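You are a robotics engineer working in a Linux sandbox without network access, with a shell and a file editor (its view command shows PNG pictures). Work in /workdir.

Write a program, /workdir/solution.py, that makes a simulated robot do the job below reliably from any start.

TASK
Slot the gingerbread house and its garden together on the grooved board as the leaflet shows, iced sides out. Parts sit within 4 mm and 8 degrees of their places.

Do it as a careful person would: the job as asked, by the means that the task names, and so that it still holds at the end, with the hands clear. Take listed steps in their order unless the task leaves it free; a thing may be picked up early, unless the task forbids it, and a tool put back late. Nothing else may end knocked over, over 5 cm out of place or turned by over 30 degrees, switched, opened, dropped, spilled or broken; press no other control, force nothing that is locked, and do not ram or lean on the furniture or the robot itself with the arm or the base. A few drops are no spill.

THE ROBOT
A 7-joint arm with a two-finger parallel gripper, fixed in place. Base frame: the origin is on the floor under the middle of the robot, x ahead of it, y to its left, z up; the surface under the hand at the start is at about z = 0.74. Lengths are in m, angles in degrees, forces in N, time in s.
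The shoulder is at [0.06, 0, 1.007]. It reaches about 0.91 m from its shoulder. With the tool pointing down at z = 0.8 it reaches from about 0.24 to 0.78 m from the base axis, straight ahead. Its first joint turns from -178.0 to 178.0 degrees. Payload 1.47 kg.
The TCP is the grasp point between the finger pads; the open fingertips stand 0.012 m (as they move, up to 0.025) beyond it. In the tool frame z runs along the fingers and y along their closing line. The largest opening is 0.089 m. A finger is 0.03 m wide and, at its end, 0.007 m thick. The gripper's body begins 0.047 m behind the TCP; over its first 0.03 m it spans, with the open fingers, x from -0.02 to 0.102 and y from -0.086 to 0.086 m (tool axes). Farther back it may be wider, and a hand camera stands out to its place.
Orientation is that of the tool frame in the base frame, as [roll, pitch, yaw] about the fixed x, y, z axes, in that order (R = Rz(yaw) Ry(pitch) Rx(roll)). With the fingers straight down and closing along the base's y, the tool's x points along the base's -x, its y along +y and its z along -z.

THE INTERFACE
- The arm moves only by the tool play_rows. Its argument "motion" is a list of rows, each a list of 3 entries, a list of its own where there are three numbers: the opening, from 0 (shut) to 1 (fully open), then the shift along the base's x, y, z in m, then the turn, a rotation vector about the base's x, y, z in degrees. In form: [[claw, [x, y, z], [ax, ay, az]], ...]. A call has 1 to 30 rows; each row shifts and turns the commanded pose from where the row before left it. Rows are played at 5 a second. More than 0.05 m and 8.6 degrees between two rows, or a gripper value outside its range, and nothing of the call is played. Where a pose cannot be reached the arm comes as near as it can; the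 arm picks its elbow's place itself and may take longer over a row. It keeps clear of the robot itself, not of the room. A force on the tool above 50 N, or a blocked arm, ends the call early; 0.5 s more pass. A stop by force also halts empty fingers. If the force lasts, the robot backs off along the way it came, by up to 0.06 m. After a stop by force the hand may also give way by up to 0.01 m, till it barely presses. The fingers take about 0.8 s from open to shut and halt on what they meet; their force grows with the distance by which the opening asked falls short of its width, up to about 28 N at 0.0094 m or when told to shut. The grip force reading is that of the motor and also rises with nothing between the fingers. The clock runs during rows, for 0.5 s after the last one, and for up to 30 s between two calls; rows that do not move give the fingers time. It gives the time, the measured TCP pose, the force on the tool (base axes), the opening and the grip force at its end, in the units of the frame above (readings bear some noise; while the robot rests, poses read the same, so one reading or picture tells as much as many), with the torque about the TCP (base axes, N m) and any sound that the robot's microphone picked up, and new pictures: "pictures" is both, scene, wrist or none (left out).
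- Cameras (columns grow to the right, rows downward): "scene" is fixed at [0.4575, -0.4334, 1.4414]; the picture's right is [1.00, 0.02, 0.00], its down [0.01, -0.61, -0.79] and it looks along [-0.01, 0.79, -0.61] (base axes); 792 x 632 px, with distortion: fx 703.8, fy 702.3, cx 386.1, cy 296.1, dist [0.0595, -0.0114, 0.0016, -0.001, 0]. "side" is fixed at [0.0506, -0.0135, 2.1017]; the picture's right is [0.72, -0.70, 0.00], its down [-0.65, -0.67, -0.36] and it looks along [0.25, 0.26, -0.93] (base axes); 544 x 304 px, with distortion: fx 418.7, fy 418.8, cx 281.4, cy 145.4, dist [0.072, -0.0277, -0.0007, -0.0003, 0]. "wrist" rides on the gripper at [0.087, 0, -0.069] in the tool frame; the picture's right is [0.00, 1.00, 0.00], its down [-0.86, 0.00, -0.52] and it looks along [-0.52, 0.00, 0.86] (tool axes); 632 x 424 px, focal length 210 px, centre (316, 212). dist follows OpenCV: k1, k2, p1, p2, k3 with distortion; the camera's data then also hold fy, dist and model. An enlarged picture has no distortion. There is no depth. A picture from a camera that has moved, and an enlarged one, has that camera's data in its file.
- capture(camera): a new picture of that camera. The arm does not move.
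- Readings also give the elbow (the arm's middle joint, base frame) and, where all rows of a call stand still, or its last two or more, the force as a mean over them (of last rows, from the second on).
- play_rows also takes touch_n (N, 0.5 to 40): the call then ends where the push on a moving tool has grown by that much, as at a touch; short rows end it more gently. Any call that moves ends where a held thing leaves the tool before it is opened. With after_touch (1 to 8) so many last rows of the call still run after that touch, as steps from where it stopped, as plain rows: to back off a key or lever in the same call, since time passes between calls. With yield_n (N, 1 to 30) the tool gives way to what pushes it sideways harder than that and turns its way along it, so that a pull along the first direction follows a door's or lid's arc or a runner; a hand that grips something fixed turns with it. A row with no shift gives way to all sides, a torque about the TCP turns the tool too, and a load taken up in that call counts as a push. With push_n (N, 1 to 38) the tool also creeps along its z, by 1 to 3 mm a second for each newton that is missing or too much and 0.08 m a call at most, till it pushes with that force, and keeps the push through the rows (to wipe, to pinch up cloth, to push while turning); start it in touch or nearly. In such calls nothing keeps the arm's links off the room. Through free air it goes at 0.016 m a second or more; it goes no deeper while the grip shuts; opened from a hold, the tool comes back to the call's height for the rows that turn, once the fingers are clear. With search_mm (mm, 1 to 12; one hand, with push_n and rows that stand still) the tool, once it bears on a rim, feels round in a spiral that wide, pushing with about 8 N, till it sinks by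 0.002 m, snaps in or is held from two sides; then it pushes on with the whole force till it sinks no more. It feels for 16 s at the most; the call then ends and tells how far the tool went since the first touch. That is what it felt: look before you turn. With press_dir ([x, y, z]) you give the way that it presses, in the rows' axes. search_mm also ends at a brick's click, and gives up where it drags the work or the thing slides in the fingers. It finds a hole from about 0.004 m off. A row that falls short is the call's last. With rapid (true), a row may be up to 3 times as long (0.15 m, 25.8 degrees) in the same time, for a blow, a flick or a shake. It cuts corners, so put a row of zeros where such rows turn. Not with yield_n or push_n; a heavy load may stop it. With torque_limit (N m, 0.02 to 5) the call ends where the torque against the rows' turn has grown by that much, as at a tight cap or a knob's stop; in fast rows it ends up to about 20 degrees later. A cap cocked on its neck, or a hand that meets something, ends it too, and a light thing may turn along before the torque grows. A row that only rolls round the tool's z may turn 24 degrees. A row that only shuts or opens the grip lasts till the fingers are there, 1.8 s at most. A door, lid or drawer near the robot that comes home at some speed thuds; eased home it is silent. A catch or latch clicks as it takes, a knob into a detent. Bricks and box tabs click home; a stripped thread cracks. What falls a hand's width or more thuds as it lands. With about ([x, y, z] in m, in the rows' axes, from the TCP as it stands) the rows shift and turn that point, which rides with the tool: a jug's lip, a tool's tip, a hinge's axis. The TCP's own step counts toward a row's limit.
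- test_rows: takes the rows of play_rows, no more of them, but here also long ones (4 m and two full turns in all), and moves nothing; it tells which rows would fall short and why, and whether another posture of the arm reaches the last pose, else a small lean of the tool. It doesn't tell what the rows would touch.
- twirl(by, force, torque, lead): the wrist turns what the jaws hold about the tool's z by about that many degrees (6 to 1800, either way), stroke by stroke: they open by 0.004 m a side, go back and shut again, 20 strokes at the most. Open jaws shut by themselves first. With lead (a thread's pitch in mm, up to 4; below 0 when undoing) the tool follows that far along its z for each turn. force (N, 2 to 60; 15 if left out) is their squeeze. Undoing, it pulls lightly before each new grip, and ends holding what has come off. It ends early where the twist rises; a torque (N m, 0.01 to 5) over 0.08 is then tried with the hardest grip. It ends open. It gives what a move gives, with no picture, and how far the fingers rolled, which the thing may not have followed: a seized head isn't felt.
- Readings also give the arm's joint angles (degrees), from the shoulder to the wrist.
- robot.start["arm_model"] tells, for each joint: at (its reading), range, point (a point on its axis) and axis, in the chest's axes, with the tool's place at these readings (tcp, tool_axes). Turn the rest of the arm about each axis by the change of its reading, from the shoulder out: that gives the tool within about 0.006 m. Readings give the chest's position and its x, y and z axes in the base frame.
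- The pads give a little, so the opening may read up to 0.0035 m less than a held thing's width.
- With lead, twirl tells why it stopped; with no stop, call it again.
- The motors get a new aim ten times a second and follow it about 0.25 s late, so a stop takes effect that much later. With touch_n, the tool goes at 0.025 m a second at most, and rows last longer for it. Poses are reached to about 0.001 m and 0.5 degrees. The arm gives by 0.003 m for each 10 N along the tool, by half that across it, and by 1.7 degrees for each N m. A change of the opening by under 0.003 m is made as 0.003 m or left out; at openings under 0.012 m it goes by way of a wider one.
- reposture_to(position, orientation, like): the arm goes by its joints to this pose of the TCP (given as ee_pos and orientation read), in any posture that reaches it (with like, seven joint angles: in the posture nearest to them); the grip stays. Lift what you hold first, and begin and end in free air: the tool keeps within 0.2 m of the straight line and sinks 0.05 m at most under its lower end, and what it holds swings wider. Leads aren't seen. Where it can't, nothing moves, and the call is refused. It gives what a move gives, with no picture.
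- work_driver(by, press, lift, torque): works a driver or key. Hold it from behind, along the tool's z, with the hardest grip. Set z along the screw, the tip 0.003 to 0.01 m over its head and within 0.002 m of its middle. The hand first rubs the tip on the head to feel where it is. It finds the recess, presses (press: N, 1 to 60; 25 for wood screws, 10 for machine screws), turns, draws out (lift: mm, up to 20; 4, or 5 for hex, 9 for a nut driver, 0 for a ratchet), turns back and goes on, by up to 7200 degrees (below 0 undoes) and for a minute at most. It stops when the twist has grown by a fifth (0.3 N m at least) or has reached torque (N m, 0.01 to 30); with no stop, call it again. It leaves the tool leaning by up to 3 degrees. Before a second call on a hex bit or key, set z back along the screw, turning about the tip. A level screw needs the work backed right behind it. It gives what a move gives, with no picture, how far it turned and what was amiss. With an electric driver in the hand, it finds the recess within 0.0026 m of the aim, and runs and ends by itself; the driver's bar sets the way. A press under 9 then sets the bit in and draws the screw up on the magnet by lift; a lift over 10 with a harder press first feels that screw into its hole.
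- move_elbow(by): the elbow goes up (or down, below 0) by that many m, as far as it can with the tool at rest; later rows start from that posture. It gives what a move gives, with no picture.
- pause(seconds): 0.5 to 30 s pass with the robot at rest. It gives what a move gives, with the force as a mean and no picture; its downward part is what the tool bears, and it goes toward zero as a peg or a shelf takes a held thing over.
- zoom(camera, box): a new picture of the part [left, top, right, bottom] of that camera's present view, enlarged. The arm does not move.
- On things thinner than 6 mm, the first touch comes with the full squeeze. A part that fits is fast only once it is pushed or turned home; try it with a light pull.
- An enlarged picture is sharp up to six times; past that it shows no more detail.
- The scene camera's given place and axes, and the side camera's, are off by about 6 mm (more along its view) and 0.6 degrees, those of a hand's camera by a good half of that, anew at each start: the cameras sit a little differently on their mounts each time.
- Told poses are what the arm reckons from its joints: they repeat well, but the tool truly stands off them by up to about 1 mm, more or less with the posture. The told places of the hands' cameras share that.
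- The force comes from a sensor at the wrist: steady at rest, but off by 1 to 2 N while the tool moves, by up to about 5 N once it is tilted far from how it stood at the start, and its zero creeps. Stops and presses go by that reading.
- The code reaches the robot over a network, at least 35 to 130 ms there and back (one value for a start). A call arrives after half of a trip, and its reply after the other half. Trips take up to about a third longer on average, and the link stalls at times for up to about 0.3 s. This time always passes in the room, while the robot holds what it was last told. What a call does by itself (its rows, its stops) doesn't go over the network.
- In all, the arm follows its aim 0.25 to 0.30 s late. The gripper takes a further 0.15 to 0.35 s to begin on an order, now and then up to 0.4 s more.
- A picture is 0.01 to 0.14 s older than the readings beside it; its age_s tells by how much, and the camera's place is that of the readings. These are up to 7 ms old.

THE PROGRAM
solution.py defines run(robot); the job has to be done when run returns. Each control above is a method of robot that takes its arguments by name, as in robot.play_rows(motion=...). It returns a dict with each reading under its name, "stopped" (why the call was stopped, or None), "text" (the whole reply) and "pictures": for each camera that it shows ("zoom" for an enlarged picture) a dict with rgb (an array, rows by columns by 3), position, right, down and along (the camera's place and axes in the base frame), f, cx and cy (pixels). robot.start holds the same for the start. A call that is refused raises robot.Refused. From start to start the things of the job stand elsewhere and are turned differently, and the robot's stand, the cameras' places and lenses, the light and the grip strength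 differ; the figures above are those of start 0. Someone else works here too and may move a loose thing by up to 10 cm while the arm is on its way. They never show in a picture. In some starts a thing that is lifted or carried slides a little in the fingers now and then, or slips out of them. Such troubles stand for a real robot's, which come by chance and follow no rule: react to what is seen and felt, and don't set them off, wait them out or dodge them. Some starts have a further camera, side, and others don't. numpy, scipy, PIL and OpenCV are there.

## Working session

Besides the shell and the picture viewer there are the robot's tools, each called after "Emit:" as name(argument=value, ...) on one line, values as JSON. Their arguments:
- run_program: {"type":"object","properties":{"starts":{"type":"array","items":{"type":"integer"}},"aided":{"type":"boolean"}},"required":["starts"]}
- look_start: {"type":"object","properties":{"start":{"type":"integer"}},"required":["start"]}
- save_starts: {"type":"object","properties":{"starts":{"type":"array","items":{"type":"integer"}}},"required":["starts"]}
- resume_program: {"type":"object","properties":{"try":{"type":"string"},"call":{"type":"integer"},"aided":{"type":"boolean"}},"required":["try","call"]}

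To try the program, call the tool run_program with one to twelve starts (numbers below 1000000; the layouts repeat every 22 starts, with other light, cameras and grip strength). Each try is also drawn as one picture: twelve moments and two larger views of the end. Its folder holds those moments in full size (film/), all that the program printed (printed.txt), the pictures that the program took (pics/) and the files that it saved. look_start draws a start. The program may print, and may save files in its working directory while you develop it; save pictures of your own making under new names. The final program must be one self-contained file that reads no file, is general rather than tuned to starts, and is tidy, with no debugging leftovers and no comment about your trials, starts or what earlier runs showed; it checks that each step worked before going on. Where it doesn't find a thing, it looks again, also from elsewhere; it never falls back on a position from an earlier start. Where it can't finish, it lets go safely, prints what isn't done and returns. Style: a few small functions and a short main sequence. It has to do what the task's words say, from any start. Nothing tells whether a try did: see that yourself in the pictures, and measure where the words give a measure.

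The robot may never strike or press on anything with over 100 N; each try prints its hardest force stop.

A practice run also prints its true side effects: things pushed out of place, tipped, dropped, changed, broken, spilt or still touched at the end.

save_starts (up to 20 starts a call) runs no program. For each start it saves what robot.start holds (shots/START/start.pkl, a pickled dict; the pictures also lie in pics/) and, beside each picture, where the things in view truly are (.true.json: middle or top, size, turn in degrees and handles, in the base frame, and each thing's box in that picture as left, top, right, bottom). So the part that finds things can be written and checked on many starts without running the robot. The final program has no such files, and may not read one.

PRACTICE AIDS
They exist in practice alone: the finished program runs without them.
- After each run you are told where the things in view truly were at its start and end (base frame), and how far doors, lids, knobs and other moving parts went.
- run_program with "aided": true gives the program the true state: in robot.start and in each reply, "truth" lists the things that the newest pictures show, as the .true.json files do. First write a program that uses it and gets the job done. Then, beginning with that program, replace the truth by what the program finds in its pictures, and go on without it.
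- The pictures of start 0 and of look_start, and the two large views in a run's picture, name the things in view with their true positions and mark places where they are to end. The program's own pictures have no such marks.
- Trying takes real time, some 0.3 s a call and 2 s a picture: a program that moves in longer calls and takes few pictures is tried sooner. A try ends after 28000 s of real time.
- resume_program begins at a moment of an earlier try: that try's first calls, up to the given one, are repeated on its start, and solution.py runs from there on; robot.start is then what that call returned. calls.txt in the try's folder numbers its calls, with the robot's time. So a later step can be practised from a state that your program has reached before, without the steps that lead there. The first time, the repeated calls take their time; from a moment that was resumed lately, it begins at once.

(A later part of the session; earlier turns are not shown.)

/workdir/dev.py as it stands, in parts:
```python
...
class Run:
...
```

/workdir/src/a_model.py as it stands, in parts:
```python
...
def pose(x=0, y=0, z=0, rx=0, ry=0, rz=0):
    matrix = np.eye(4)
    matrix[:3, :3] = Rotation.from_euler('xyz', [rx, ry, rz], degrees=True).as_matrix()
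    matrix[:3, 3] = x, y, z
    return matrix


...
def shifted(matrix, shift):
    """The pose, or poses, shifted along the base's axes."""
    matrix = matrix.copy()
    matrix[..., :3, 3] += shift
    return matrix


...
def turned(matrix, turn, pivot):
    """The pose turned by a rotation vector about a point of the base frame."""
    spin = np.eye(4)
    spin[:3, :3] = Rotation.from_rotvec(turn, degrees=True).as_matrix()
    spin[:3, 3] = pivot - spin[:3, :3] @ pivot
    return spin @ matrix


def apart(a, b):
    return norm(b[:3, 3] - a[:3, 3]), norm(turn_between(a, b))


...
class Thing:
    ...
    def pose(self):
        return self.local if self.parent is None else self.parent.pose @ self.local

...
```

```bash
cd /workdir; cat runs/017_start0/dev.log; echo; cat runs/017_start2/dev.log | cut -c1-170
```

```text
survey n=16 board [390.7 315.5 750.2 0.1 -0.1 -143.2]
== window gable n=16
  plan F30 > board 30 depth 12
  measure n=20 window gable 0.90 true-est [-0.2 0.1 -0.5] yaw 1 tilt 0
  held n=23 w 6.1/7.0
  measure n=25 board 0.85 true-est [-0.2 -0.2 0.1] yaw 0 tilt 0
  touch n=28 [-0.5 0.0 -0.2 0.2 0.0 0.1]
  measure n=38 window gable 0.95 true-est [0.0 0.8 0.8] yaw 0 tilt 0
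  in place True [-0.2 -0.2 -1.5 -0.3 0.1 0.0] t None
== door gable n=38
  plan F20 > board 20 depth 12
  measure n=41 door gable 0.82 true-est [0.3 0.1 -0.5] yaw 0 tilt 0
  held n=44 w 5.8/7.0
  measure n=47 board 0.78 true-est [-0.4 0.3 0.2] yaw 0 tilt 0
  touch n=50 [-1.0 0.2 -0.4 0.3 0.1 -0.0]
  measure n=60 door gable 0.96 true-est [0.2 -0.4 1.1] yaw 0 tilt 0
  in place True [-0.4 -0.2 -1.7 0.0 -0.2 0.2] t None
== wall n=60
  plan F0 > board 0 depth 100
  measure n=64 wall 0.91 true-est [-0.3 -0.1 -0.0] yaw 0 tilt 0
  held n=67 w 6.1/7.0
  measure n=70 board 0.95 true-est [-0.5 0.3 0.6] yaw 0 tilt 0
  no touch n=75 [-0.2 -1.0 -0.4 -0.3 -0.1 0.1]
  measure n=85 wall 0.91 true-est [-0.5 -1.0 0.8] yaw 0 tilt 1
  in place True [-0.6 0.2 -1.0 0.5 -0.0 0.2] t None
== wall n=85
  plan F0 > board 0 depth 100
  measure n=89 wall 0.90 true-est [-0.2 0.3 0.0] yaw 0 tilt 0
  held n=92 w 6.1/7.0
  measure n=94 board 0.83 true-est [-2.9 0.5 -0.2] yaw -0 tilt 1
  touch n=97 [9.4 7.5 103.4 1.2 -2.3 -2.3]
  touch n=100 [10.0 8.3 102.5 1.0 -2.3 -2.2]
  touch n=103 [9.4 5.1 100.6 0.8 -1.8 -2.0]
  touch n=106 [11.0 7.2 101.6 1.0 -1.7 -1.8]
  touch n=109 [7.5 7.2 101.3 1.0 -2.3 -2.1]
  touch n=112 [9.5 7.2 101.5 1.0 -2.2 -2.1]
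  touch n=114 [9.7 7.7 102.4 1.0 -2.2 -2.1]
  identify n=132 False [437 31 878] [424 -76 941] normal [0.68 0.59 0.44] true-est [-13.2 143.5 339.6] yaw 146 tilt 0
  identify n=140 False [509 -41 866] [477 -157 907] normal [0.49 0.55 0.68] true-est [-86.5 135.0 409.1] yaw 117 tilt 0
  identify n=148 False [575 -119 806] [553 -167 836] normal [0.30 -0.33 -0.89] true-est [408.5 -156.4 -261.2] yaw 172 tilt 0
  identify n=164 False [445 10 854] [427 -117 902] normal [-0.16 -0.56 -0.81] true-est [-192.8 -138.9 320.8] yaw -30 tilt 0
  identify n=172 False [511 -68 794] [445 -106 831] normal [0.42 0.51 0.75] true-est [128.0 158.5 -393.5] yaw -77 tilt 0
  identify n=180 False [355 100 818] [351 47 877] normal [0.49 0.82 0.31] true-est [163.4 205.8 -112.6] yaw -120 tilt 0

survey n=16 board [483.3 266.5 749.5 0.1 -0.1 45.7]
== window gable n=16
  plan F20 > board 20 depth 12
  measure n=19 window gable 0.90 true-est [0.7 -1.0 -0.5] yaw 0 tilt 0
  held n=22 w 5.9/7.0
  measure n=24 board 0.93 true-est [1.1 0.6 0.4] yaw 0 tilt 0
  touch n=27 [-0.2 0.1 0.4 -0.1 -0.0 0.0]
  measure n=37 window gable 0.96 true-est [0.5 0.5 1.1] yaw 0 tilt 0
  in place True [-0.3 0.2 -1.2 0.1 -0.1 0.0] t None
== door gable n=37
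  plan F0 > board 0 depth 12
  measure n=40 door gable 0.93 true-est [1.8 -0.3 -0.5] yaw 1 tilt 0
  held n=43 w 5.9/7.0
  measure n=45 board 0.93 true-est [-0.6 -1.1 0.0] yaw 0 tilt 0
  touch n=48 [0.5 -0.4 0.8 0.1 0.0 -0.1]
  measure n=58 door gable 0.97 true-est [-0.5 -0.4 0.7] yaw 0 tilt 0
  in place True [0.2 -0.0 -0.6 -0.0 0.1 -0.1] t None
== wall n=58
  plan F0 > board 0 depth 100
  measure n=61 wall 0.90 true-est [2.0 -0.6 -0.0] yaw 1 tilt 0
  held n=64 w 5.6/7.0
  measure n=66 board 0.94 true-est [1.3 -1.0 0.4] yaw 0 tilt 0
  touch n=71 [0.0 -0.2 1.1 0.1 0.0 -0.1]
  measure n=81 wall 0.89 true-est [0.6 -1.4 2.2] yaw 0 tilt 0
  in place True [1.2 -0.0 -1.5 0.3 0.4 0.0] t None
== wall n=81
  plan F0 > board 0 depth 100
  measure n=84 wall 0.90 true-est [1.2 -1.2 -0.0] yaw 0 tilt 0
  held n=87 w 5.9/7.0
  measure n=90 board 0.91 true-est [-0.5 0.1 -0.4] yaw 0 tilt 0
  touch n=95 [-0.1 -0.4 0.7 0.1 -0.0 -0.0]
  measure n=105 wall 0.92 true-est [-0.3 0.7 1.1] yaw 0 tilt 0
  in place True [-0.3 -0.0 -0.7 0.8 0.2 0.0] t None
== roof n=105
  plan F0 > board 14 depth 10
  measure n=108 roof 0.91 true-est [1.9 0.0 -0.5] yaw 1 tilt 0
  held n=111 w 5.9/7.0
  measure n=113 board 0.92 true-est [1.6 -0.3 0.7] yaw 0 tilt 14
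  touch n=116 [0.0 0.3 -0.5 0.2 -0.1 0.0]
  measure n=128 roof 0.94 true-est [-0.3 -0.8 0.0] yaw 0 tilt 45
  in place True [1.2 1.0 -0.4 1.0 0.1 -0.0] t None
== roof n=128
  plan F0 > board 14 depth 10
  measure n=131 roof 0.89 true-est [1.8 -0.3 -0.5] yaw 0 tilt 0
  held n=134 w 5.6/7.0
  measure n=137 board 0.93 true-est [0.4 0.6 -0.6] yaw 0 tilt 14
  touch n=140 [0.4 -0.1 -0.2 0.3 -0.2 -0.2]
  measure n=152 roof 0.90 true-est [-0.9 0.5 0.9] yaw 0 tilt 45
  in place True [1.7 1.2 0.0 0.8 0.0 -0.3] t None
== chimney n=152
  plan F0 > board 0 depth 10
  measure n=155 chimney 0.90 true-est [-0.3 -0.7 0.2] yaw 180 tilt 0
   ! 157 stopped in row 3: the held thing left the tool; the commanded pose is now the measured one [] t 340.9
  held n=159 w 35.5/36.0
  measure n=162 board 0.91 true-est [-0.9 -2.0 -0.7] yaw -180 tilt 0
  no touch n=165 [0.1 0.1 -2.2 0.1 0.0 -0.2]
  measure n=175 chimney 0.85 true-est [-0.4 -1.2 -0.7] yaw -180 tilt 0
  in place True [-0.3 -0.4 0.0 0.7 -0.0 -0.2] t None
== short tree n=175
  plan F20 > board 20 depth 12
  measure n=178 short tree 0.70 true-est [0.1 -0.7 0.0] yaw 0 tilt 0
  held n=181 w 5.9/7.0
  measure n=183 board 0.91 true-est [-0.1 -0.6 -0.0] yaw 0 tilt 0
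  touch n=186 [0.5 0.1 0.2 -0.0 -0.1 0.2]
  measure n=196 short tree 0.76 true-est [-1.0 -1.4 0.8] yaw 0 tilt 0
  in place True [0.6 -0.3 -0.6 -0.1 -0.0 0.0] t None
== tall tree n=196
  plan F10 > board 10 depth 67
  measure n=199 tall tree 0.66 true-est [0.8 -0.9 0.0] yaw 0 tilt 0
  plan F10 > board 10 depth 67
  measure n=206 tall tree 0.74 true-est [1.1 -0.9 0.0] yaw 0 tilt 0
  plan F10 > board 10 depth 67
  measure n=213 tall tree 0.80 true-est [1.5 -1.5 0.0] yaw -1 tilt 0
  plan F10 > board 10 depth 67
  measure n=220 tall tree 0.80 true-est [1.8 -0.7 0.0] yaw -1 tilt 0
  plan F10 > board 10 depth 67
  measure n=227 tall tree 0.83 true-est [2.2 -0.7 0.0] yaw -1 tilt 0
  identify n=248 False [690 -236 818] [664 -346 890] normal [0.15 0.48 0.86] true-est [-276.8 119.2 241.8] yaw 117 tilt 0
  identify n=256 False [624 -158 842] [585 -248 854] normal [-0.06 -0.12 -0.99] true-est [326.3 14.1 -10.7] yaw -91 tilt 0
  identify n=264 True [678 64 842] [681 63 748] normal [-0.42 -0.91 -0.00] true-est [0.5 1.2 0.0] yaw -180 tilt 0
  in place False [-328.6 104.6 -1.0 -0.1 -0.1 19.3] t None
  plan F10 > board 10 depth 67
  measure n=267 tall tree 0.82 true-est [-0.8 0.8 -0.6] yaw 180 tilt 0
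  plan F11 > board 10 depth 67
  measure n=274 tall tree 0.77 true-est [-0.9 0.7 -0.5] yaw 179 tilt 0
  plan F11 > board 10 depth 67
  measure n=281 tall tree 0.82 true-est [-0.8 0.6 -0.6] yaw 179 tilt 0
  plan F11 > board 10 depth 67
  measure n=288 tall tree 0.81 true-est [-1.3 1.7 -0.7] yaw 179 tilt 0
  plan F11 > board 10 depth 67
  measure n=295 tall tree 0.82 true-est [-0.3 1.1 -1.0] yaw 180 tilt 0
  identify n=316 False [698 -250 806] [625 -315 842] normal [0.05 0.07 -1.00] true-est [150.9 73.6 294.4] yaw -40 tilt 0
  identify n=324 False [632 -172 878] [587 -255 860] normal [-0.02 -0.06 -1.00] true-est [330.3 42.4 -5.4] yaw -90 tilt 0
  identify n=332 True [674 62 806] [681 62 748] normal [0.42 0.91 0.00] true-est [-0.3 -1.0 0.0] yaw 1 tilt 0
  in place False [-329.2 105.6 -1.0 0.2 0.1 -160.3] t None
  plan F10 > board 10 depth 67
  measure n=335 tall tree 0.82 true-est [0.9 -1.0 -1.0] yaw 1 tilt 0
  plan F11 > board 10 depth 67
  measure n=342 tall tree 0.82 true-est [0.6 -1.7 -1.0] yaw 1 tilt 0
  plan F11 > board 10 depth 67
  measure n=349 tall tree 0.84 true-est [1.1 -1.2 -1.2] yaw 0 tilt 0
  plan F11 > board 10 depth 67
  measure n=356 tall tree 0.82 true-est [0.8 -0.5 -1.2] yaw 0 tilt 0
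  plan F10 > board 10 depth 67
  measure n=363 tall tree 0.87 true-est [1.2 -1.3 -0.9] yaw 0 tilt 0
  identify n=384 False [693 -241 818] [589 -319 841] normal [0.44 -0.14 0.89] true-est [42.7 -51.2 342.0] yaw 179 tilt 0
  identify n=392 False [627 -163 854] [583 -258 902] normal [0.29 0.58 0.76] true-est [-152.1 135.0 239.5] yaw 151 tilt 0
  identify n=400 True [681 65 842] [683 65 748] normal [0.42 0.91 -0.00] true-est [-0.7 -1.4 -0.1] yaw -0 tilt 0
  in place False [-328.7 101.5 -0.9 0.1 0.6 -160.4] t None
  plan F10 > board 10 depth 67
  measure n=403 tall tree 0.83 true-est [0.7 -1.4 -0.7] yaw -1 tilt 0
  plan F11 > board 10 depth 67
  measure n=410 tall tree 0.80 true-est [0.7 -1.4 -0.7] yaw -0 tilt 0
  plan F11 > board 10 depth 67
  measure n=417 tall tree 0.79 true-est [0.8 -0.9 -0.8] yaw -1 tilt 0
  plan F11 > board 10 depth 67
  measure n=424 tall tree 0.80 true-est [1.1 -1.3 -1.1] yaw -1 tilt 0
  plan F11 > board 10 depth 67
  measure n=431 tall tree 0.75 true-est [0.9 -1.0 -1.1] yaw -1 tilt 0
  identify n=452 False [694 -242 818] [582 -299 875] normal [-0.25 0.26 -0.93] true-est [-345.8 142.5 -136.0] yaw 101 tilt 0
  identify n=460 False [622 -164 818] [506 -232 883] normal [-0.13 -0.15 -0.98] true-est [-289.5 17.5 155.0] yaw 60 tilt 0
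  identify n=468 True [682 64 842] [682 64 748] normal [-0.42 -0.91 0.00] true-est [0.0 0.8 -0.1] yaw 180 tilt 0
  in place False [-329.0 103.1 -0.9 0.3 -0.1 19.8] t None
  plan F10 > board 10 depth 67
  measure n=471 tall tree 0.76 true-est [-1.1 0.3 -0.8] yaw 179 tilt 0
  plan F11 > board 10 depth 67
  measure n=478 tall tree 0.79 true-est [-0.9 0.7 -1.0] yaw 180 tilt 0
  plan F11 > board 10 depth 67
  measure n=485 tall tree 0.80 true-est [-1.0 1.1 -1.3] yaw 179 tilt 0
  plan F11 > board 10 depth 67
  measure n=492 tall tree 0.80 true-est [-0.8 1.5 -1.2] yaw 180 tilt 0
  plan F11 > board 10 depth 67
  measure n=499 tall tree 0.81 true-est [-1.1 1.3 -1.2] yaw 179 tilt 0
  identify n=520 False [699 -247 806] [681 -364 871] normal [0.54 0.36 -0.76] true-est [312.6 210.0 166.6] yaw -101 tilt 0
  identify n=528 False [633 -169 878] [577 -239 864] normal [-0.34 0.28 -0.90] true-est [285.7 110.3 65.1] yaw -68 tilt 0
  identify n=536 True [675 65 806] [682 64 748] normal [0.41 0.91 -0.00] true-est [-1.1 -1.1 0.0] yaw -1 tilt 0
  in place False [-329.2 103.1 -1.0 0.2 0.5 -160.0] t None
  plan F10 > board 10 depth 67
  measure n=539 tall tree 0.81 true-est [0.7 -1.0 -0.4] yaw -1 tilt 0
  plan F11 > board 10 depth 67
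  measure n=546 tall tree 0.79 true-est [0.5 -0.8 -0.9] yaw -0 tilt 0
  plan F11 > board 10 depth 67
  measure n=553 tall tree 0.81 true-est [0.5 -0.8 -1.2] yaw -1 tilt 0
  plan F11 > board 10 depth 67
  measure n=560 tall tree 0.79 true-est [0.8 -1.1 -1.5] yaw -1 tilt 0
  held n=563 w 5.9/7.0
  measure n=566 board 0.91 true-est [0.0 0.8 -1.5] yaw -0 tilt 1
  touch n=570 [0.8 -0.8 2.7 -0.3 -0.3 0.0]
  measure n=580 tall tree 0.87 true-est [-0.7 1.1 0.6] yaw -0 tilt 0
  in place True [-0.4 0.1 -0.4 0.4 -0.1 -0.1] t None
== fence n=580
  plan F30 > board 30 depth 12
  measure n=583 fence 0.67 true-est [1.4 -0.2 -0.0] yaw 0 tilt 0
  plan F30 > board 30 depth 12
  measure n=590 fence 0.82 true-est [1.6 0.1 0.0] yaw 0 tilt 0
  plan F30 > board 30 depth 12
  measure n=597 fence 0.77 true-est [1.1 0.8 -0.0] yaw 0 tilt 0
  plan F30 > board 30 depth 12
  measure n=604 fence 0.68 true-est [1.8 0.3 0.0] yaw 0 tilt 0
  plan F30 > board 30 depth 12
  measure n=611 fence 0.66 true-est [0.8 0.1 0.0] yaw 0 tilt 0
  identify n=633 False [422 26 914] [411 -82 964] normal [0.73 0.35 0.59] true-est [-161.4 63.9 229.9] yaw -153 tilt 0
  identify n=641 False [494 -46 842] [455 -125 912] normal [-0.43 -0.27 -0.86] true-est [244.0 21.2 30.2] yaw -38 tilt 0
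  identify n=649 False [350 98 830] [397 9 851] normal [-0.57 -0.69 -0.45] true-est [196.4 -69.2 133.5] yaw 18 tilt 0
  identify n=665 False [554 -118 806] [536 -194 853] normal [0.05 -0.08 -1.00] true-est [184.1 78.2 -77.0] yaw -101 tilt 0
  identify n=673 False [626 -190 770] [588 -233 842] normal [0.03 0.10 -0.99] true-est [195.1 96.8 -3.9] yaw -96 tilt 0
  identify n=681 False [482 -40 830] [432 -118 881] normal [-0.18 0.12 0.98] true-est [-77.9 -137.2 173.8] yaw -164 tilt 0
```

```bash
cd /workdir && cat > t_v.py <<'E'
from dev import *
def show(r,a,b):
    for n,name,k,rep in r.calls:
        if a<=n<=b:
            m=k.get('motion')
            print(n,name,len(m) if m else '',m[0][0] if m else '',{x:y for x,y in k.items() if x!='motion'},np.round(np.array(rep.get('ee_pos',[0]))*1e3,1),rep.get('orientation'),'w',rep.get('width'),'gf',rep.get('grasp_force'),'F',rep.get('wrist_force'),str(rep.get('stopped'))[:50],rep.get('joint angles'))
r=Run('017_start0'); show(r,88,101)
r=Run('017_start2'); show(r,197,207); show(r,560,564); show(r,582,588)
E
python3 t_v.py
```

```text
88 play_rows 24 0.3 {} [703.9 165.  874.4] [178.7, 2.1, 132.0] w 0.0269 gf 0.1 F [-0.5, -0.3, 0.3] None [164.3, -54.1, -127.7, 69.9, -43.6, 73.2, -96.9]
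89 capture   {'camera': 'wrist'} [0.] None w None gf None F None None None
90 play_rows 14 0.3 {'touch_n': 4} [701.  165.8 819.8] [178.6, 2.1, 132.0] w 0.0269 gf 0.0 F [-0.3, -0.4, 0.3] None [163.3, -57.6, -128.7, 73.9, -47.1, 67.4, -94.5]
91 play_rows 3 0.0 {} [700.6 166.1 819.5] [178.9, 2.2, 132.2] w 0.0061 gf 27.2 F [-1.3, -0.7, 0.0] None [163.5, -57.7, -128.8, 73.7, -47.1, 67.7, -94.6]
92 play_rows 6 0.0 {} [700.5 166.5 833.6] [178.8, 2.2, 132.1] w 0.0061 gf 27.1 F [-0.6, -0.3, -0.7] None [164.0, -56.0, -129.5, 73.4, -45.1, 68.4, -95.4]
93 play_rows 19 0.0 {} [423.6 291.  951.4] [178.6, 2.3, 124.4] w 0.0061 gf 26.9 F [-0.6, -0.3, -0.2] None [123.8, -4.9, -82.5, 120.5, -8.6, 59.4, -78.9]
94 capture   {'camera': 'wrist'} [0.] None w None gf None F None None None
95 play_rows 2 0.0 {} [420.  292.1 945.6] [178.7, 2.4, 124.4] w 0.0061 gf 27.3 F [-0.8, -0.2, -0.3] None [123.5, -5.1, -81.9, 121.5, -8.8, 58.5, -78.3]
96 play_rows 1 0.0 {} [420.1 292.5 946. ] [178.6, 2.3, 124.4] w 0.0061 gf 27.0 F [-0.7, -0.5, -0.6] None [123.6, -5.1, -81.9, 121.4, -8.8, 58.5, -78.3]
97 play_rows 30 0.0 {'touch_n': 4} [419.5 292.1 924.7] [178.7, 2.3, 124.5] w 0.0061 gf 27.0 F [-0.9, -0.4, 0.3] stopped in row 13: the force on the tool changed b [119.2, 3.8, -80.1, 123.7, 1.6, 54.6, -86.1]
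98 play_rows 3 0.0 {} [420.1 291.9 926.3] [178.7, 2.3, 124.4] w 0.0061 gf 27.5 F [-0.8, -0.6, 0.4] None [119.3, 3.6, -80.1, 123.5, 1.4, 54.8, -86.1]
99 play_rows 1 0.0 {} [420.8 292.7 926.8] [178.8, 2.2, 124.5] w 0.0061 gf 26.9 F [-1.4, -0.9, 1.3] None [118.4, 4.6, -79.6, 123.1, 2.7, 55.0, -87.1]
100 play_rows 30 0.0 {'touch_n': 4} [420.7 292.3 923.8] [178.9, 2.3, 124.6] w 0.0061 gf 26.8 F [-1.8, -0.9, 0.8] stopped in row 4: the force on the tool changed by [117.6, 5.3, -78.9, 123.3, 3.5, 54.7, -87.8]
101 play_rows 3 0.0 {} [421.4 293.3 926.2] [178.9, 2.1, 124.6] w 0.0061 gf 26.5 F [-1.0, -0.5, 0.7] None [117.3, 5.4, -78.7, 122.9, 3.8, 55.2, -88.1]
197 test_rows 30 0.21 {} [0.] None w None gf None F None None None
198 play_rows 20 0.3 {} [651.2  75.3 840.4] [179.8, -10.1, -24.4] w 0.0266 gf 0.1 F [0.0, -0.6, 0.3] None [-38.6, 43.5, 58.2, 101.7, -53.3, 55.4, 65.8]
199 capture   {'camera': 'wrist'} [0.] None w None gf None F None None None
200 play_rows 14 0.3 {'touch_n': 4} [650.   76.  785.1] [179.8, -10.1, -24.4] w 0.0266 gf 0.0 F [-0.1, -0.4, 0.3] None [-35.8, 48.2, 53.4, 102.5, -58.8, 50.7, 69.5]
201 play_rows 3 0.0 {} [650.   75.7 785.3] [-179.6, -9.9, -24.5] w 0.0185 gf 27.4 F [-0.2, -1.0, 0.4] None [-36.3, 48.3, 53.6, 102.7, -58.6, 50.3, 69.3]
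202 play_rows 3 0.3 {} [650.   75.8 785.3] [-179.8, -10.0, -24.5] w 0.0266 gf 0.0 F [-0.4, -0.4, 0.1] None [-36.1, 48.2, 53.5, 102.6, -58.7, 50.4, 69.4]
203 play_rows 8 0.3 {} [650.4  75.3 840.3] [-179.8, -10.0, -24.5] w 0.0266 gf 0.1 F [0.1, -0.6, 0.0] None [-39.3, 43.8, 58.9, 102.0, -53.6, 55.3, 66.0]
204 test_rows 30 0.3 {} [0.] None w None gf None F None None None
205 play_rows 13 0.3 {} [650.4  75.3 839.9] [-179.8, -10.0, -24.5] w 0.0266 gf 0.1 F [-0.3, -0.7, 0.2] None [-39.4, 44.0, 59.2, 102.0, -53.9, 55.5, 66.1]
206 capture   {'camera': 'wrist'} [0.] None w None gf None F None None None
207 play_rows 13 0.3 {'touch_n': 4} [650.2  76.2 785.6] [-179.8, -10.0, -24.5] w 0.0266 gf 0.1 F [-0.4, -1.0, 0.4] None [-35.9, 48.1, 53.3, 102.6, -58.5, 50.3, 69.3]
560 capture   {'camera': 'wrist'} [0.] None w None gf None F None None None
561 play_rows 13 0.3 {'touch_n': 4} [652.3  76.6 786.7] [180.0, -11.0, -23.9] w 0.0266 gf 0.1 F [-0.1, -0.3, 0.7] None [-19.7, 37.3, 31.7, 104.9, -40.0, 39.0, 59.7]
562 play_rows 3 0.0 {} [651.9  76.  788. ] [179.9, -11.1, -23.9] w 0.0059 gf 27.9 F [0.7, -0.8, 2.6] None [-19.6, 37.1, 31.7, 104.9, -39.9, 39.1, 59.8]
563 play_rows 6 0.0 {} [651.6  76.  800.4] [179.9, -10.7, -24.0] w 0.0059 gf 27.3 F [0.1, -0.7, -0.1] None [-20.3, 35.9, 32.7, 104.7, -38.3, 40.7, 58.5]
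564 play_rows 30 0.0 {} [573.2 267.5 885.9] [-179.0, -5.7, 89.2] w 0.0059 gf 27.5 F [-0.2, -0.3, 0.4] None [-24.4, 42.7, 64.1, 97.6, -36.7, 63.2, -40.0]
582 play_rows 23 0.3 {} [253.6 383.9 837.9] [-180.0, -30.0, -29.0] w 0.0266 gf 0.1 F [0.3, -0.6, 0.4] None [41.9, 12.4, 35.1, 128.7, -43.1, 59.0, 134.8]
583 capture   {'camera': 'wrist'} [0.] None w None gf None F None None None
584 play_rows 14 0.3 {'touch_n': 4} [254.2 382.7 782.8] [-179.9, -30.0, -28.6] w 0.0266 gf 0.1 F [0.3, 0.0, 0.3] None [44.1, 20.4, 32.0, 129.1, -51.4, 54.9, 142.4]
585 play_rows 3 0.0 {} [254.1 383.  783. ] [179.6, -30.2, -28.3] w 0.0185 gf 28.5 F [0.2, 0.1, 0.8] None [44.2, 20.7, 32.0, 128.7, -51.2, 55.6, 142.0]
586 play_rows 3 0.3 {} [254.1 383.  783. ] [179.6, -30.2, -28.3] w 0.0274 gf 0.1 F [0.2, -0.3, 0.2] None [44.2, 20.7, 32.0, 128.7, -51.2, 55.6, 142.0]
587 play_rows 8 0.3 {} [253.6 383.1 837.5] [179.6, -30.2, -28.3] w 0.0274 gf 0.1 F [0.1, -0.7, 0.4] None [42.4, 12.3, 34.6, 128.8, -43.1, 59.1, 134.2]
588 test_rows 30 0.3 {} [0.] None w None gf None F None None None
```

```bash
cd /workdir && cat >> t_v.py <<'E'
E
sed -i '$d' t_v.py; sed -i '$d' t_v.py; cat >> t_v.py <<'E'
if __name__=='__main__':
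    r=Run(sys.argv[1]); show(r,int(sys.argv[2]),int(sys.argv[3]))
E
cp t_v.py show.py; python3 show.py 017_start0 64 89; python3 - <<'E'
from dev import *
r=Run('017_start0')
for n,name,k,rep in r.calls:
    if n in(87,88): print(rep['text'][:900]); print(k)
E
```

```text
64 capture   {'camera': 'wrist'} [0.] None w None gf None F None None None
65 play_rows 14 0.3 {'touch_n': 4} [214.2 574.6 819.4] [-179.9, 0.0, 153.8] w 0.0269 gf 0.1 F [-0.6, -0.3, 0.2] None [99.6, 37.4, -30.1, 95.1, 22.3, 53.6, -92.6]
66 play_rows 3 0.0 {} [214.2 574.6 819.4] [-179.9, 0.0, 153.8] w 0.0061 gf 26.9 F [-0.5, -0.3, 0.4] None [99.6, 37.4, -30.1, 95.2, 22.3, 53.6, -92.6]
67 play_rows 6 0.0 {} [214.  575.1 833.1] [-179.9, 0.0, 153.8] w 0.0061 gf 26.7 F [-0.5, -0.2, -0.5] None [99.7, 36.2, -30.4, 94.6, 21.4, 55.2, -92.0]
68 play_rows 30 0.0 {} [342.3 463.1 967.3] [-179.8, 0.3, 51.0] w 0.0061 gf 26.7 F [-0.7, -0.4, 0.1] None [107.3, 23.5, -57.8, 98.4, 21.3, 70.1, -6.9]
69 play_rows 28 0.0 {} [471.6 351.9 951.8] [-179.8, 0.0, -53.1] w 0.0061 gf 27.4 F [-0.5, -0.2, -0.5] None [100.1, 36.6, -75.7, 99.6, 37.1, 73.6, 69.0]
70 capture   {'camera': 'wrist'} [0.] None w None gf None F None None None
71 play_rows 2 0.0 {} [473.  351.6 946.8] [-179.9, 0.0, -53.1] w 0.0061 gf 27.5 F [-0.7, -0.3, -0.2] None [99.6, 36.9, -75.1, 99.9, 37.4, 73.1, 68.7]
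72 play_rows 1 0.0 {} [473.1 351.7 947.1] [-179.8, 0.0, -53.1] w 0.0061 gf 27.4 F [-0.5, -0.3, -0.4] None [99.6, 36.9, -75.1, 99.8, 37.4, 73.1, 68.7]
73 play_rows 30 0.0 {'touch_n': 4} [472.5 352.2 886.3] [-179.8, 0.0, -53.1] w 0.0061 gf 27.3 F [-0.6, -0.3, -0.4] None [98.0, 40.9, -70.8, 104.6, 42.5, 66.3, 65.8]
74 play_rows 30 0.0 {'touch_n': 4} [472.5 351.6 826.7] [-179.8, 0.0, -53.1] w 0.0061 gf 26.6 F [-0.5, -0.3, -0.1] None [94.5, 44.6, -64.4, 107.4, 47.2, 59.7, 63.2]
75 play_rows 4 0.0 {'touch_n': 4} [473.1 351.9 821.2] [-179.7, 0.0, -53.2] w 0.0061 gf 26.9 F [-0.6, -0.3, 3.3] None [94.6, 45.8, -64.5, 107.3, 48.6, 59.6, 62.5]
76 play_rows 3 0.21 {} [472.1 351.9 818.3] [-179.7, 0.0, -53.2] w 0.0189 gf 0.0 F [-0.4, -0.2, 0.1] None [94.7, 45.9, -64.3, 107.6, 48.9, 59.3, 62.4]
77 play_rows 13 0.21 {} [473.  352.1 873.4] [-179.7, 0.0, -53.2] w 0.0189 gf 0.0 F [-0.3, -0.6, 0.1] None [97.1, 41.3, -69.1, 105.5, 43.1, 64.4, 65.5]
78 play_rows 21 0.21 {} [328.8 338.2 975.5] [180.0, -18.0, 51.5] w 0.0189 gf 0.0 F [-0.2, -0.3, 0.4] None [167.1, 38.1, -123.0, 138.3, 44.1, 53.0, -32.6]
79 capture   {'camera': 'wrist'} [0.] None w None gf None F None None None
80 play_rows 9 0.21 {} [450.2 326.3 974.8] [179.8, -7.1, 39.9] w 0.0189 gf 0.1 F [-0.6, -0.3, 0.2] None [119.4, 15.4, -85.0, 114.6, 18.6, 58.0, -13.5]
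81 capture   {'camera': 'wrist'} [0.] None w None gf None F None None None
82 play_rows 9 0.21 {} [440.3 204.  975.7] [179.9, -18.1, 28.3] w 0.0189 gf 0.1 F [-0.6, 0.0, 0.3] None [152.6, 31.7, -129.2, 139.4, 35.5, 48.0, -26.5]
83 capture   {'camera': 'wrist'} [0.] None w None gf None F None None None
84 play_rows 8 0.21 {} [353.5 222.3 975.4] [-179.9, -27.0, 37.1] w 0.0189 gf 0.1 F [-0.7, -0.7, 0.3] None [175.4, 50.1, -140.4, 156.5, 47.7, 46.0, -34.8]
85 capture   {'camera': 'wrist'} [0.] None w None gf None F None None None
86 test_rows 30 0.21 {} [0.] None w None gf None F None None None
87 test_rows 30 0.21 {} [0.] None w None gf None F None None None
88 play_rows 24 0.3 {} [703.9 165.  874.4] [178.7, 2.1, 132.0] w 0.0269 gf 0.1 F [-0.5, -0.3, 0.3] None [164.3, -54.1, -127.7, 69.9, -43.6, 73.2, -96.9]
89 capture   {'camera': 'wrist'} [0.] None w None gf None F None None None
every row is in reach
{'motion': [[np.float64(0.21), [0.0, 0.0, 0.03], [0.0, 0.0, 0.0]], [np.float64(0.21), [0.0, 0.0, 0.03], [0.0, 0.0, 0.0]], [np.float64(0.21), [0.0412, -0.0067, 0.0], [-7.1, -1.2, 7.8]], [np.float64(0.21), [0.041299999999999996, -0.0067, 0.0], [-6.6, -0.3, 8.8]], [np.float64(0.21), [0.0412, -0.0067, 0.0], [-6.0, 0.6, 9.7]], [np.float64(0.21), [0.041299999999999996, -0.0067, 0.0], [-5.1, 1.2, 10.4]], [np.float64(0.21), [0.0412, -0.0067, 0.0], [-4.4, 1.8, 11.1]], [np.float64(0.21), [0.041299999999999996, -0.0067, 0.0], [-3.6, 2.3, 11.5]], [np.float64(0.21), [0.0206, -0.0034, 0.0], [-1.4, 1.3, 5.9]], [np.float64(0.21), [0.0412, -0.0067, -0.0], [-2.2, 2.8, 12.1]], [np.float64(0.21), [0.0407, -0.0068, -0.0], [-1.2, 1.7, 12.3]], [np.float64(0.21), [0.0006, 0.0001, -0.053899999999999997], [-0.4, 1.4, 0.0]], [np.float64(0.21), [-0.0, 0.0, -0.054], [0.0, 0.0, 0.0]], [np.float64(0.21), [-0.0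, 0.0, -0.053899999999999997], [0.0, 0.0, 0.0]], [np.float64(0.21), [-0.0, 0.0, -0.054], [0.0, 0.0, 0.0]], [np.float64(0.21), [-0.0, 0.0, 0.0207], [0.0, 0.0, 0.0]], [np.float64(0.21), [-0.0, 0.0, 0.0208], [0.0, 0.0, 0.0]], [np.float64(0.21), [-0.0, 0.0, 0.0207], [0.0, 0.0, 0.0]], [np.float64(0.21), [-0.0257, 0.012, 0.0], [0.0, 0.0, -1.4]], [np.float64(0.21), [-0.0257, 0.0121, 0.0], [0.0, -0.0, -1.3]], [np.float64(0.21), [-0.0257, 0.012, 0.0], [0.0, -0.0, -1.1]], [np.float64(0.21), [-0.0257, 0.012, 0.0], [0.0, -0.0, -1.1]], [np.float64(0.21), [-0.0258, 0.012, 0.0], [0.0, -0.0, -0.9]], [np.float64(0.21), [-0.0257, 0.012, 0.0], [0.0, -0.0, -0.7]], [np.float64(0.21), [-0.0257, 0.012, 0.0], [0.0, -0.0, -0.6]], [np.float64(0.21), [-0.0257, 0.012, 0.0], [0.0, -0.0, -0.4]], [np.float64(0.21), [-0.0257, 0.012, 0.0], [0.0, -0.0, -0.2]], [np.float64(0.21), [-0.0257, 0.012, 0.0], [0.0, -0.1, -0.1]], [np.float64(0.21), [-0.0257, 0.012, 0.0], [0.0, 0.0, 0.1]], [np.float64(0.21), [0.0, -0.0, -0.06], [0.0, 0.0, -0.0]]]}
time_s: 198.2
ee_pos: [0.7039, 0.165, 0.8744]
orientation: [178.7, 2.1, 132.0]
wrist_force: [-0.5, -0.3, 0.3]
mean force: [-0.48, -0.3, -0.12]
moment: [0.04, -0.06, 0.01]
width: 0.0269
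grasp_force: 0.1
joint angles: [164.3, -54.1, -127.7, 69.9, -43.6, 73.2, -96.9]
elbow: [0.318, -0.03, 1.1529]
joints allow a turn about the tool's z of: [280.0, -80.0]
chest position: [-0.0001, 0.0, 1.007]
chest axes: [[1.0, 0.0, 0.0], [0.0, 1.0, 0.0], [0.0, 0.0, 1.0]]
{'motion': [[np.float64(0.3), [0.0, 0.0, 0.0], [0.0, 0.0, 0.0]], [np.float64(0.3), [0.0206, -0.0034, 0.0], [-3.6, -0.7, 3.8]], [np.float64(0.3), [0.0206, -0.0033, 0.0], [-3.6, -0.5, 4.0]], [np.float64(0.3), [0.0207, -0.0034, -0.0], [-3.3, -0.2, 4.3]], [np.float64(0.3), [0.0206, -0.0033, 0.0], [-3.2, -0.0, 4.5]], [np.float64(0.3), [0.0206, -0.0034, -0.0], [-3.1, 0.2, 4.7]], [np.float64(0.3), [0.0206, -0.0033, 0.0], [-2.9, 0.3, 5.0]], [np.float64(0.3), [0.0207, -0.0034, 0.0], [-2.7, 0.6, 5.1]], [np.float64(0.3), [0.0206, -0.0033, 0.0], [-2.4, 0.7, 5.3]], [np.float64(0.3), [0.0206, -0.0034, 0.0], [-2.3, 0.8, 5.5]], [np.float64(0.3), [0.0206, -0.0033, 0.0], [-2.1, 1.0, 5.5]], [np.float64(0.3), [0.0206, -0.0034, -0.0], [-1.9, 1.1, 5.8]], [np.float64(0.3), [0.0207, -0.0033, 0.0], [-1.7, 1.2, 5.8]], [np.float64(0.3), [0.0206, -0.0034, 0.0], [-1.4, 1.2, 5.9]], [np.float64(0.3), [0.0206, -0.0033, 0.0], [-1.3, 1.4, 6.0]], [np.float64(0.3), [0.0206, -0.0034, 0.0], [-1.0, 1.5, 6.1]], [np.float64(0.3), [0.0206, -0.0033, 0.0], [-0.8, 1.5, 6.1]], [np.float64(0.3), [0.0207, -0.0034, 0.0], [-0.5, 1.7, 6.2]], [np.float64(0.3), [-0.0, 0.0, -0.0252], [-0.0, -0.0, 0.0]], [np.float64(0.3), [-0.0, 0.0, -0.0252], [-0.0, -0.0, 0.0]], [np.float64(0.3), [-0.0, 0.0, -0.0252], [-0.0, -0.0, 0.0]], [np.float64(0.3), [-0.0, 0.0, -0.0252], [-0.0, -0.0, 0.0]], [np.float64(0.3), [-0.0, 0.0, 0.0], [-0.0, -0.0, 0.0]], [np.float64(0.3), [-0.0, 0.0, 0.0], [-0.0, -0.0, 0.0]]]}
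```

```bash
cd /workdir && python3 - <<'E'
from dev import *
import collections
r=Run('017_start0')
for n,name,k,rep in r.calls:
    if n in(84,): print(rep['text'][:900]); print({a:b for a,b in rep.items() if a!='text'})
# distribution of commanded-vs-measured by integrating rows per call
for run in ('017_start0','017_start2'):
    r=Run(run); prev=None; out=[]
    for n,name,k,rep in r.calls:
        if 'ee_pos' not in rep: continue
        P=pose(*np.multiply(rep['ee_pos'],1000),*rep['orientation'])
        if name=='play_rows' and prev is not None and not rep['stopped']:
            A=prev
            for c,s,t in k['motion']: A=shifted(turned(A,np.array(t,float),A[:3,3]),np.array(s)*1000)
            settled=not np.any(k['motion'][-1][1])
            d=apart(A,P)
            if settled and ps and (d[0]>2.5 or d[1]>0.8): out.append((n,np.round(d,1).tolist(),rep['joint angles']))
            ps=settled
        else: ps=False
        prev=P
    print(run); [print('  ',o) for o in out]
E
```

```text
time_s: 191.5
ee_pos: [0.3535, 0.2223, 0.9754]
orientation: [-179.9, -27.0, 37.1]
wrist_force: [-0.7, -0.7, 0.3]
moment: [0.05, -0.04, 0.01]
width: 0.0189
grasp_force: 0.1
joint angles: [175.4, 50.1, -140.4, 156.5, 47.7, 46.0, -34.8]
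elbow: [-0.136, 0.0489, 1.2261]
out of reach, approached as far as the arm can: row 5 (row 5: the arm would meet the robot's body; short by 0.022 m and 3.0 degrees)
joints allow a turn about the tool's z of: [0.0, -140.0]
chest position: [-0.0002, -0.0001, 1.007]
chest axes: [[1.0, 0.0, 0.0001], [0.0, 1.0, 0.0001], [-0.0001, -0.0001, 1.0]]
{'stopped': None, 'time_s': 191.5, 'ee_pos': [0.3535, 0.2223, 0.9754], 'orientation': [-179.9, -27.0, 37.1], 'wrist_force': [-0.7, -0.7, 0.3], 'moment': [0.05, -0.04, 0.01], 'width': 0.0189, 'grasp_force': 0.1, 'joint angles': [175.4, 50.1, -140.4, 156.5, 47.7, 46.0, -34.8], 'elbow': [-0.136, 0.0489, 1.2261], 'out of reach, approached as far as the arm can': "row 5 (row 5: the arm would meet the robot's body; short by 0.022 m and 3.0 degrees)", "joints allow a turn about the tool's z of": [0.0, -140.0], 'chest position': [-0.0002, -0.0001, 1.007], 'chest axes': [[1.0, 0.0, 0.0001], [0.0, 1.0, 0.0001], [-0.0001, -0.0001, 1.0]]}
017_start0
   (84, [21.9, 3.5], [175.4, 50.1, -140.4, 156.5, 47.7, 46.0, -34.8])
017_start2
```

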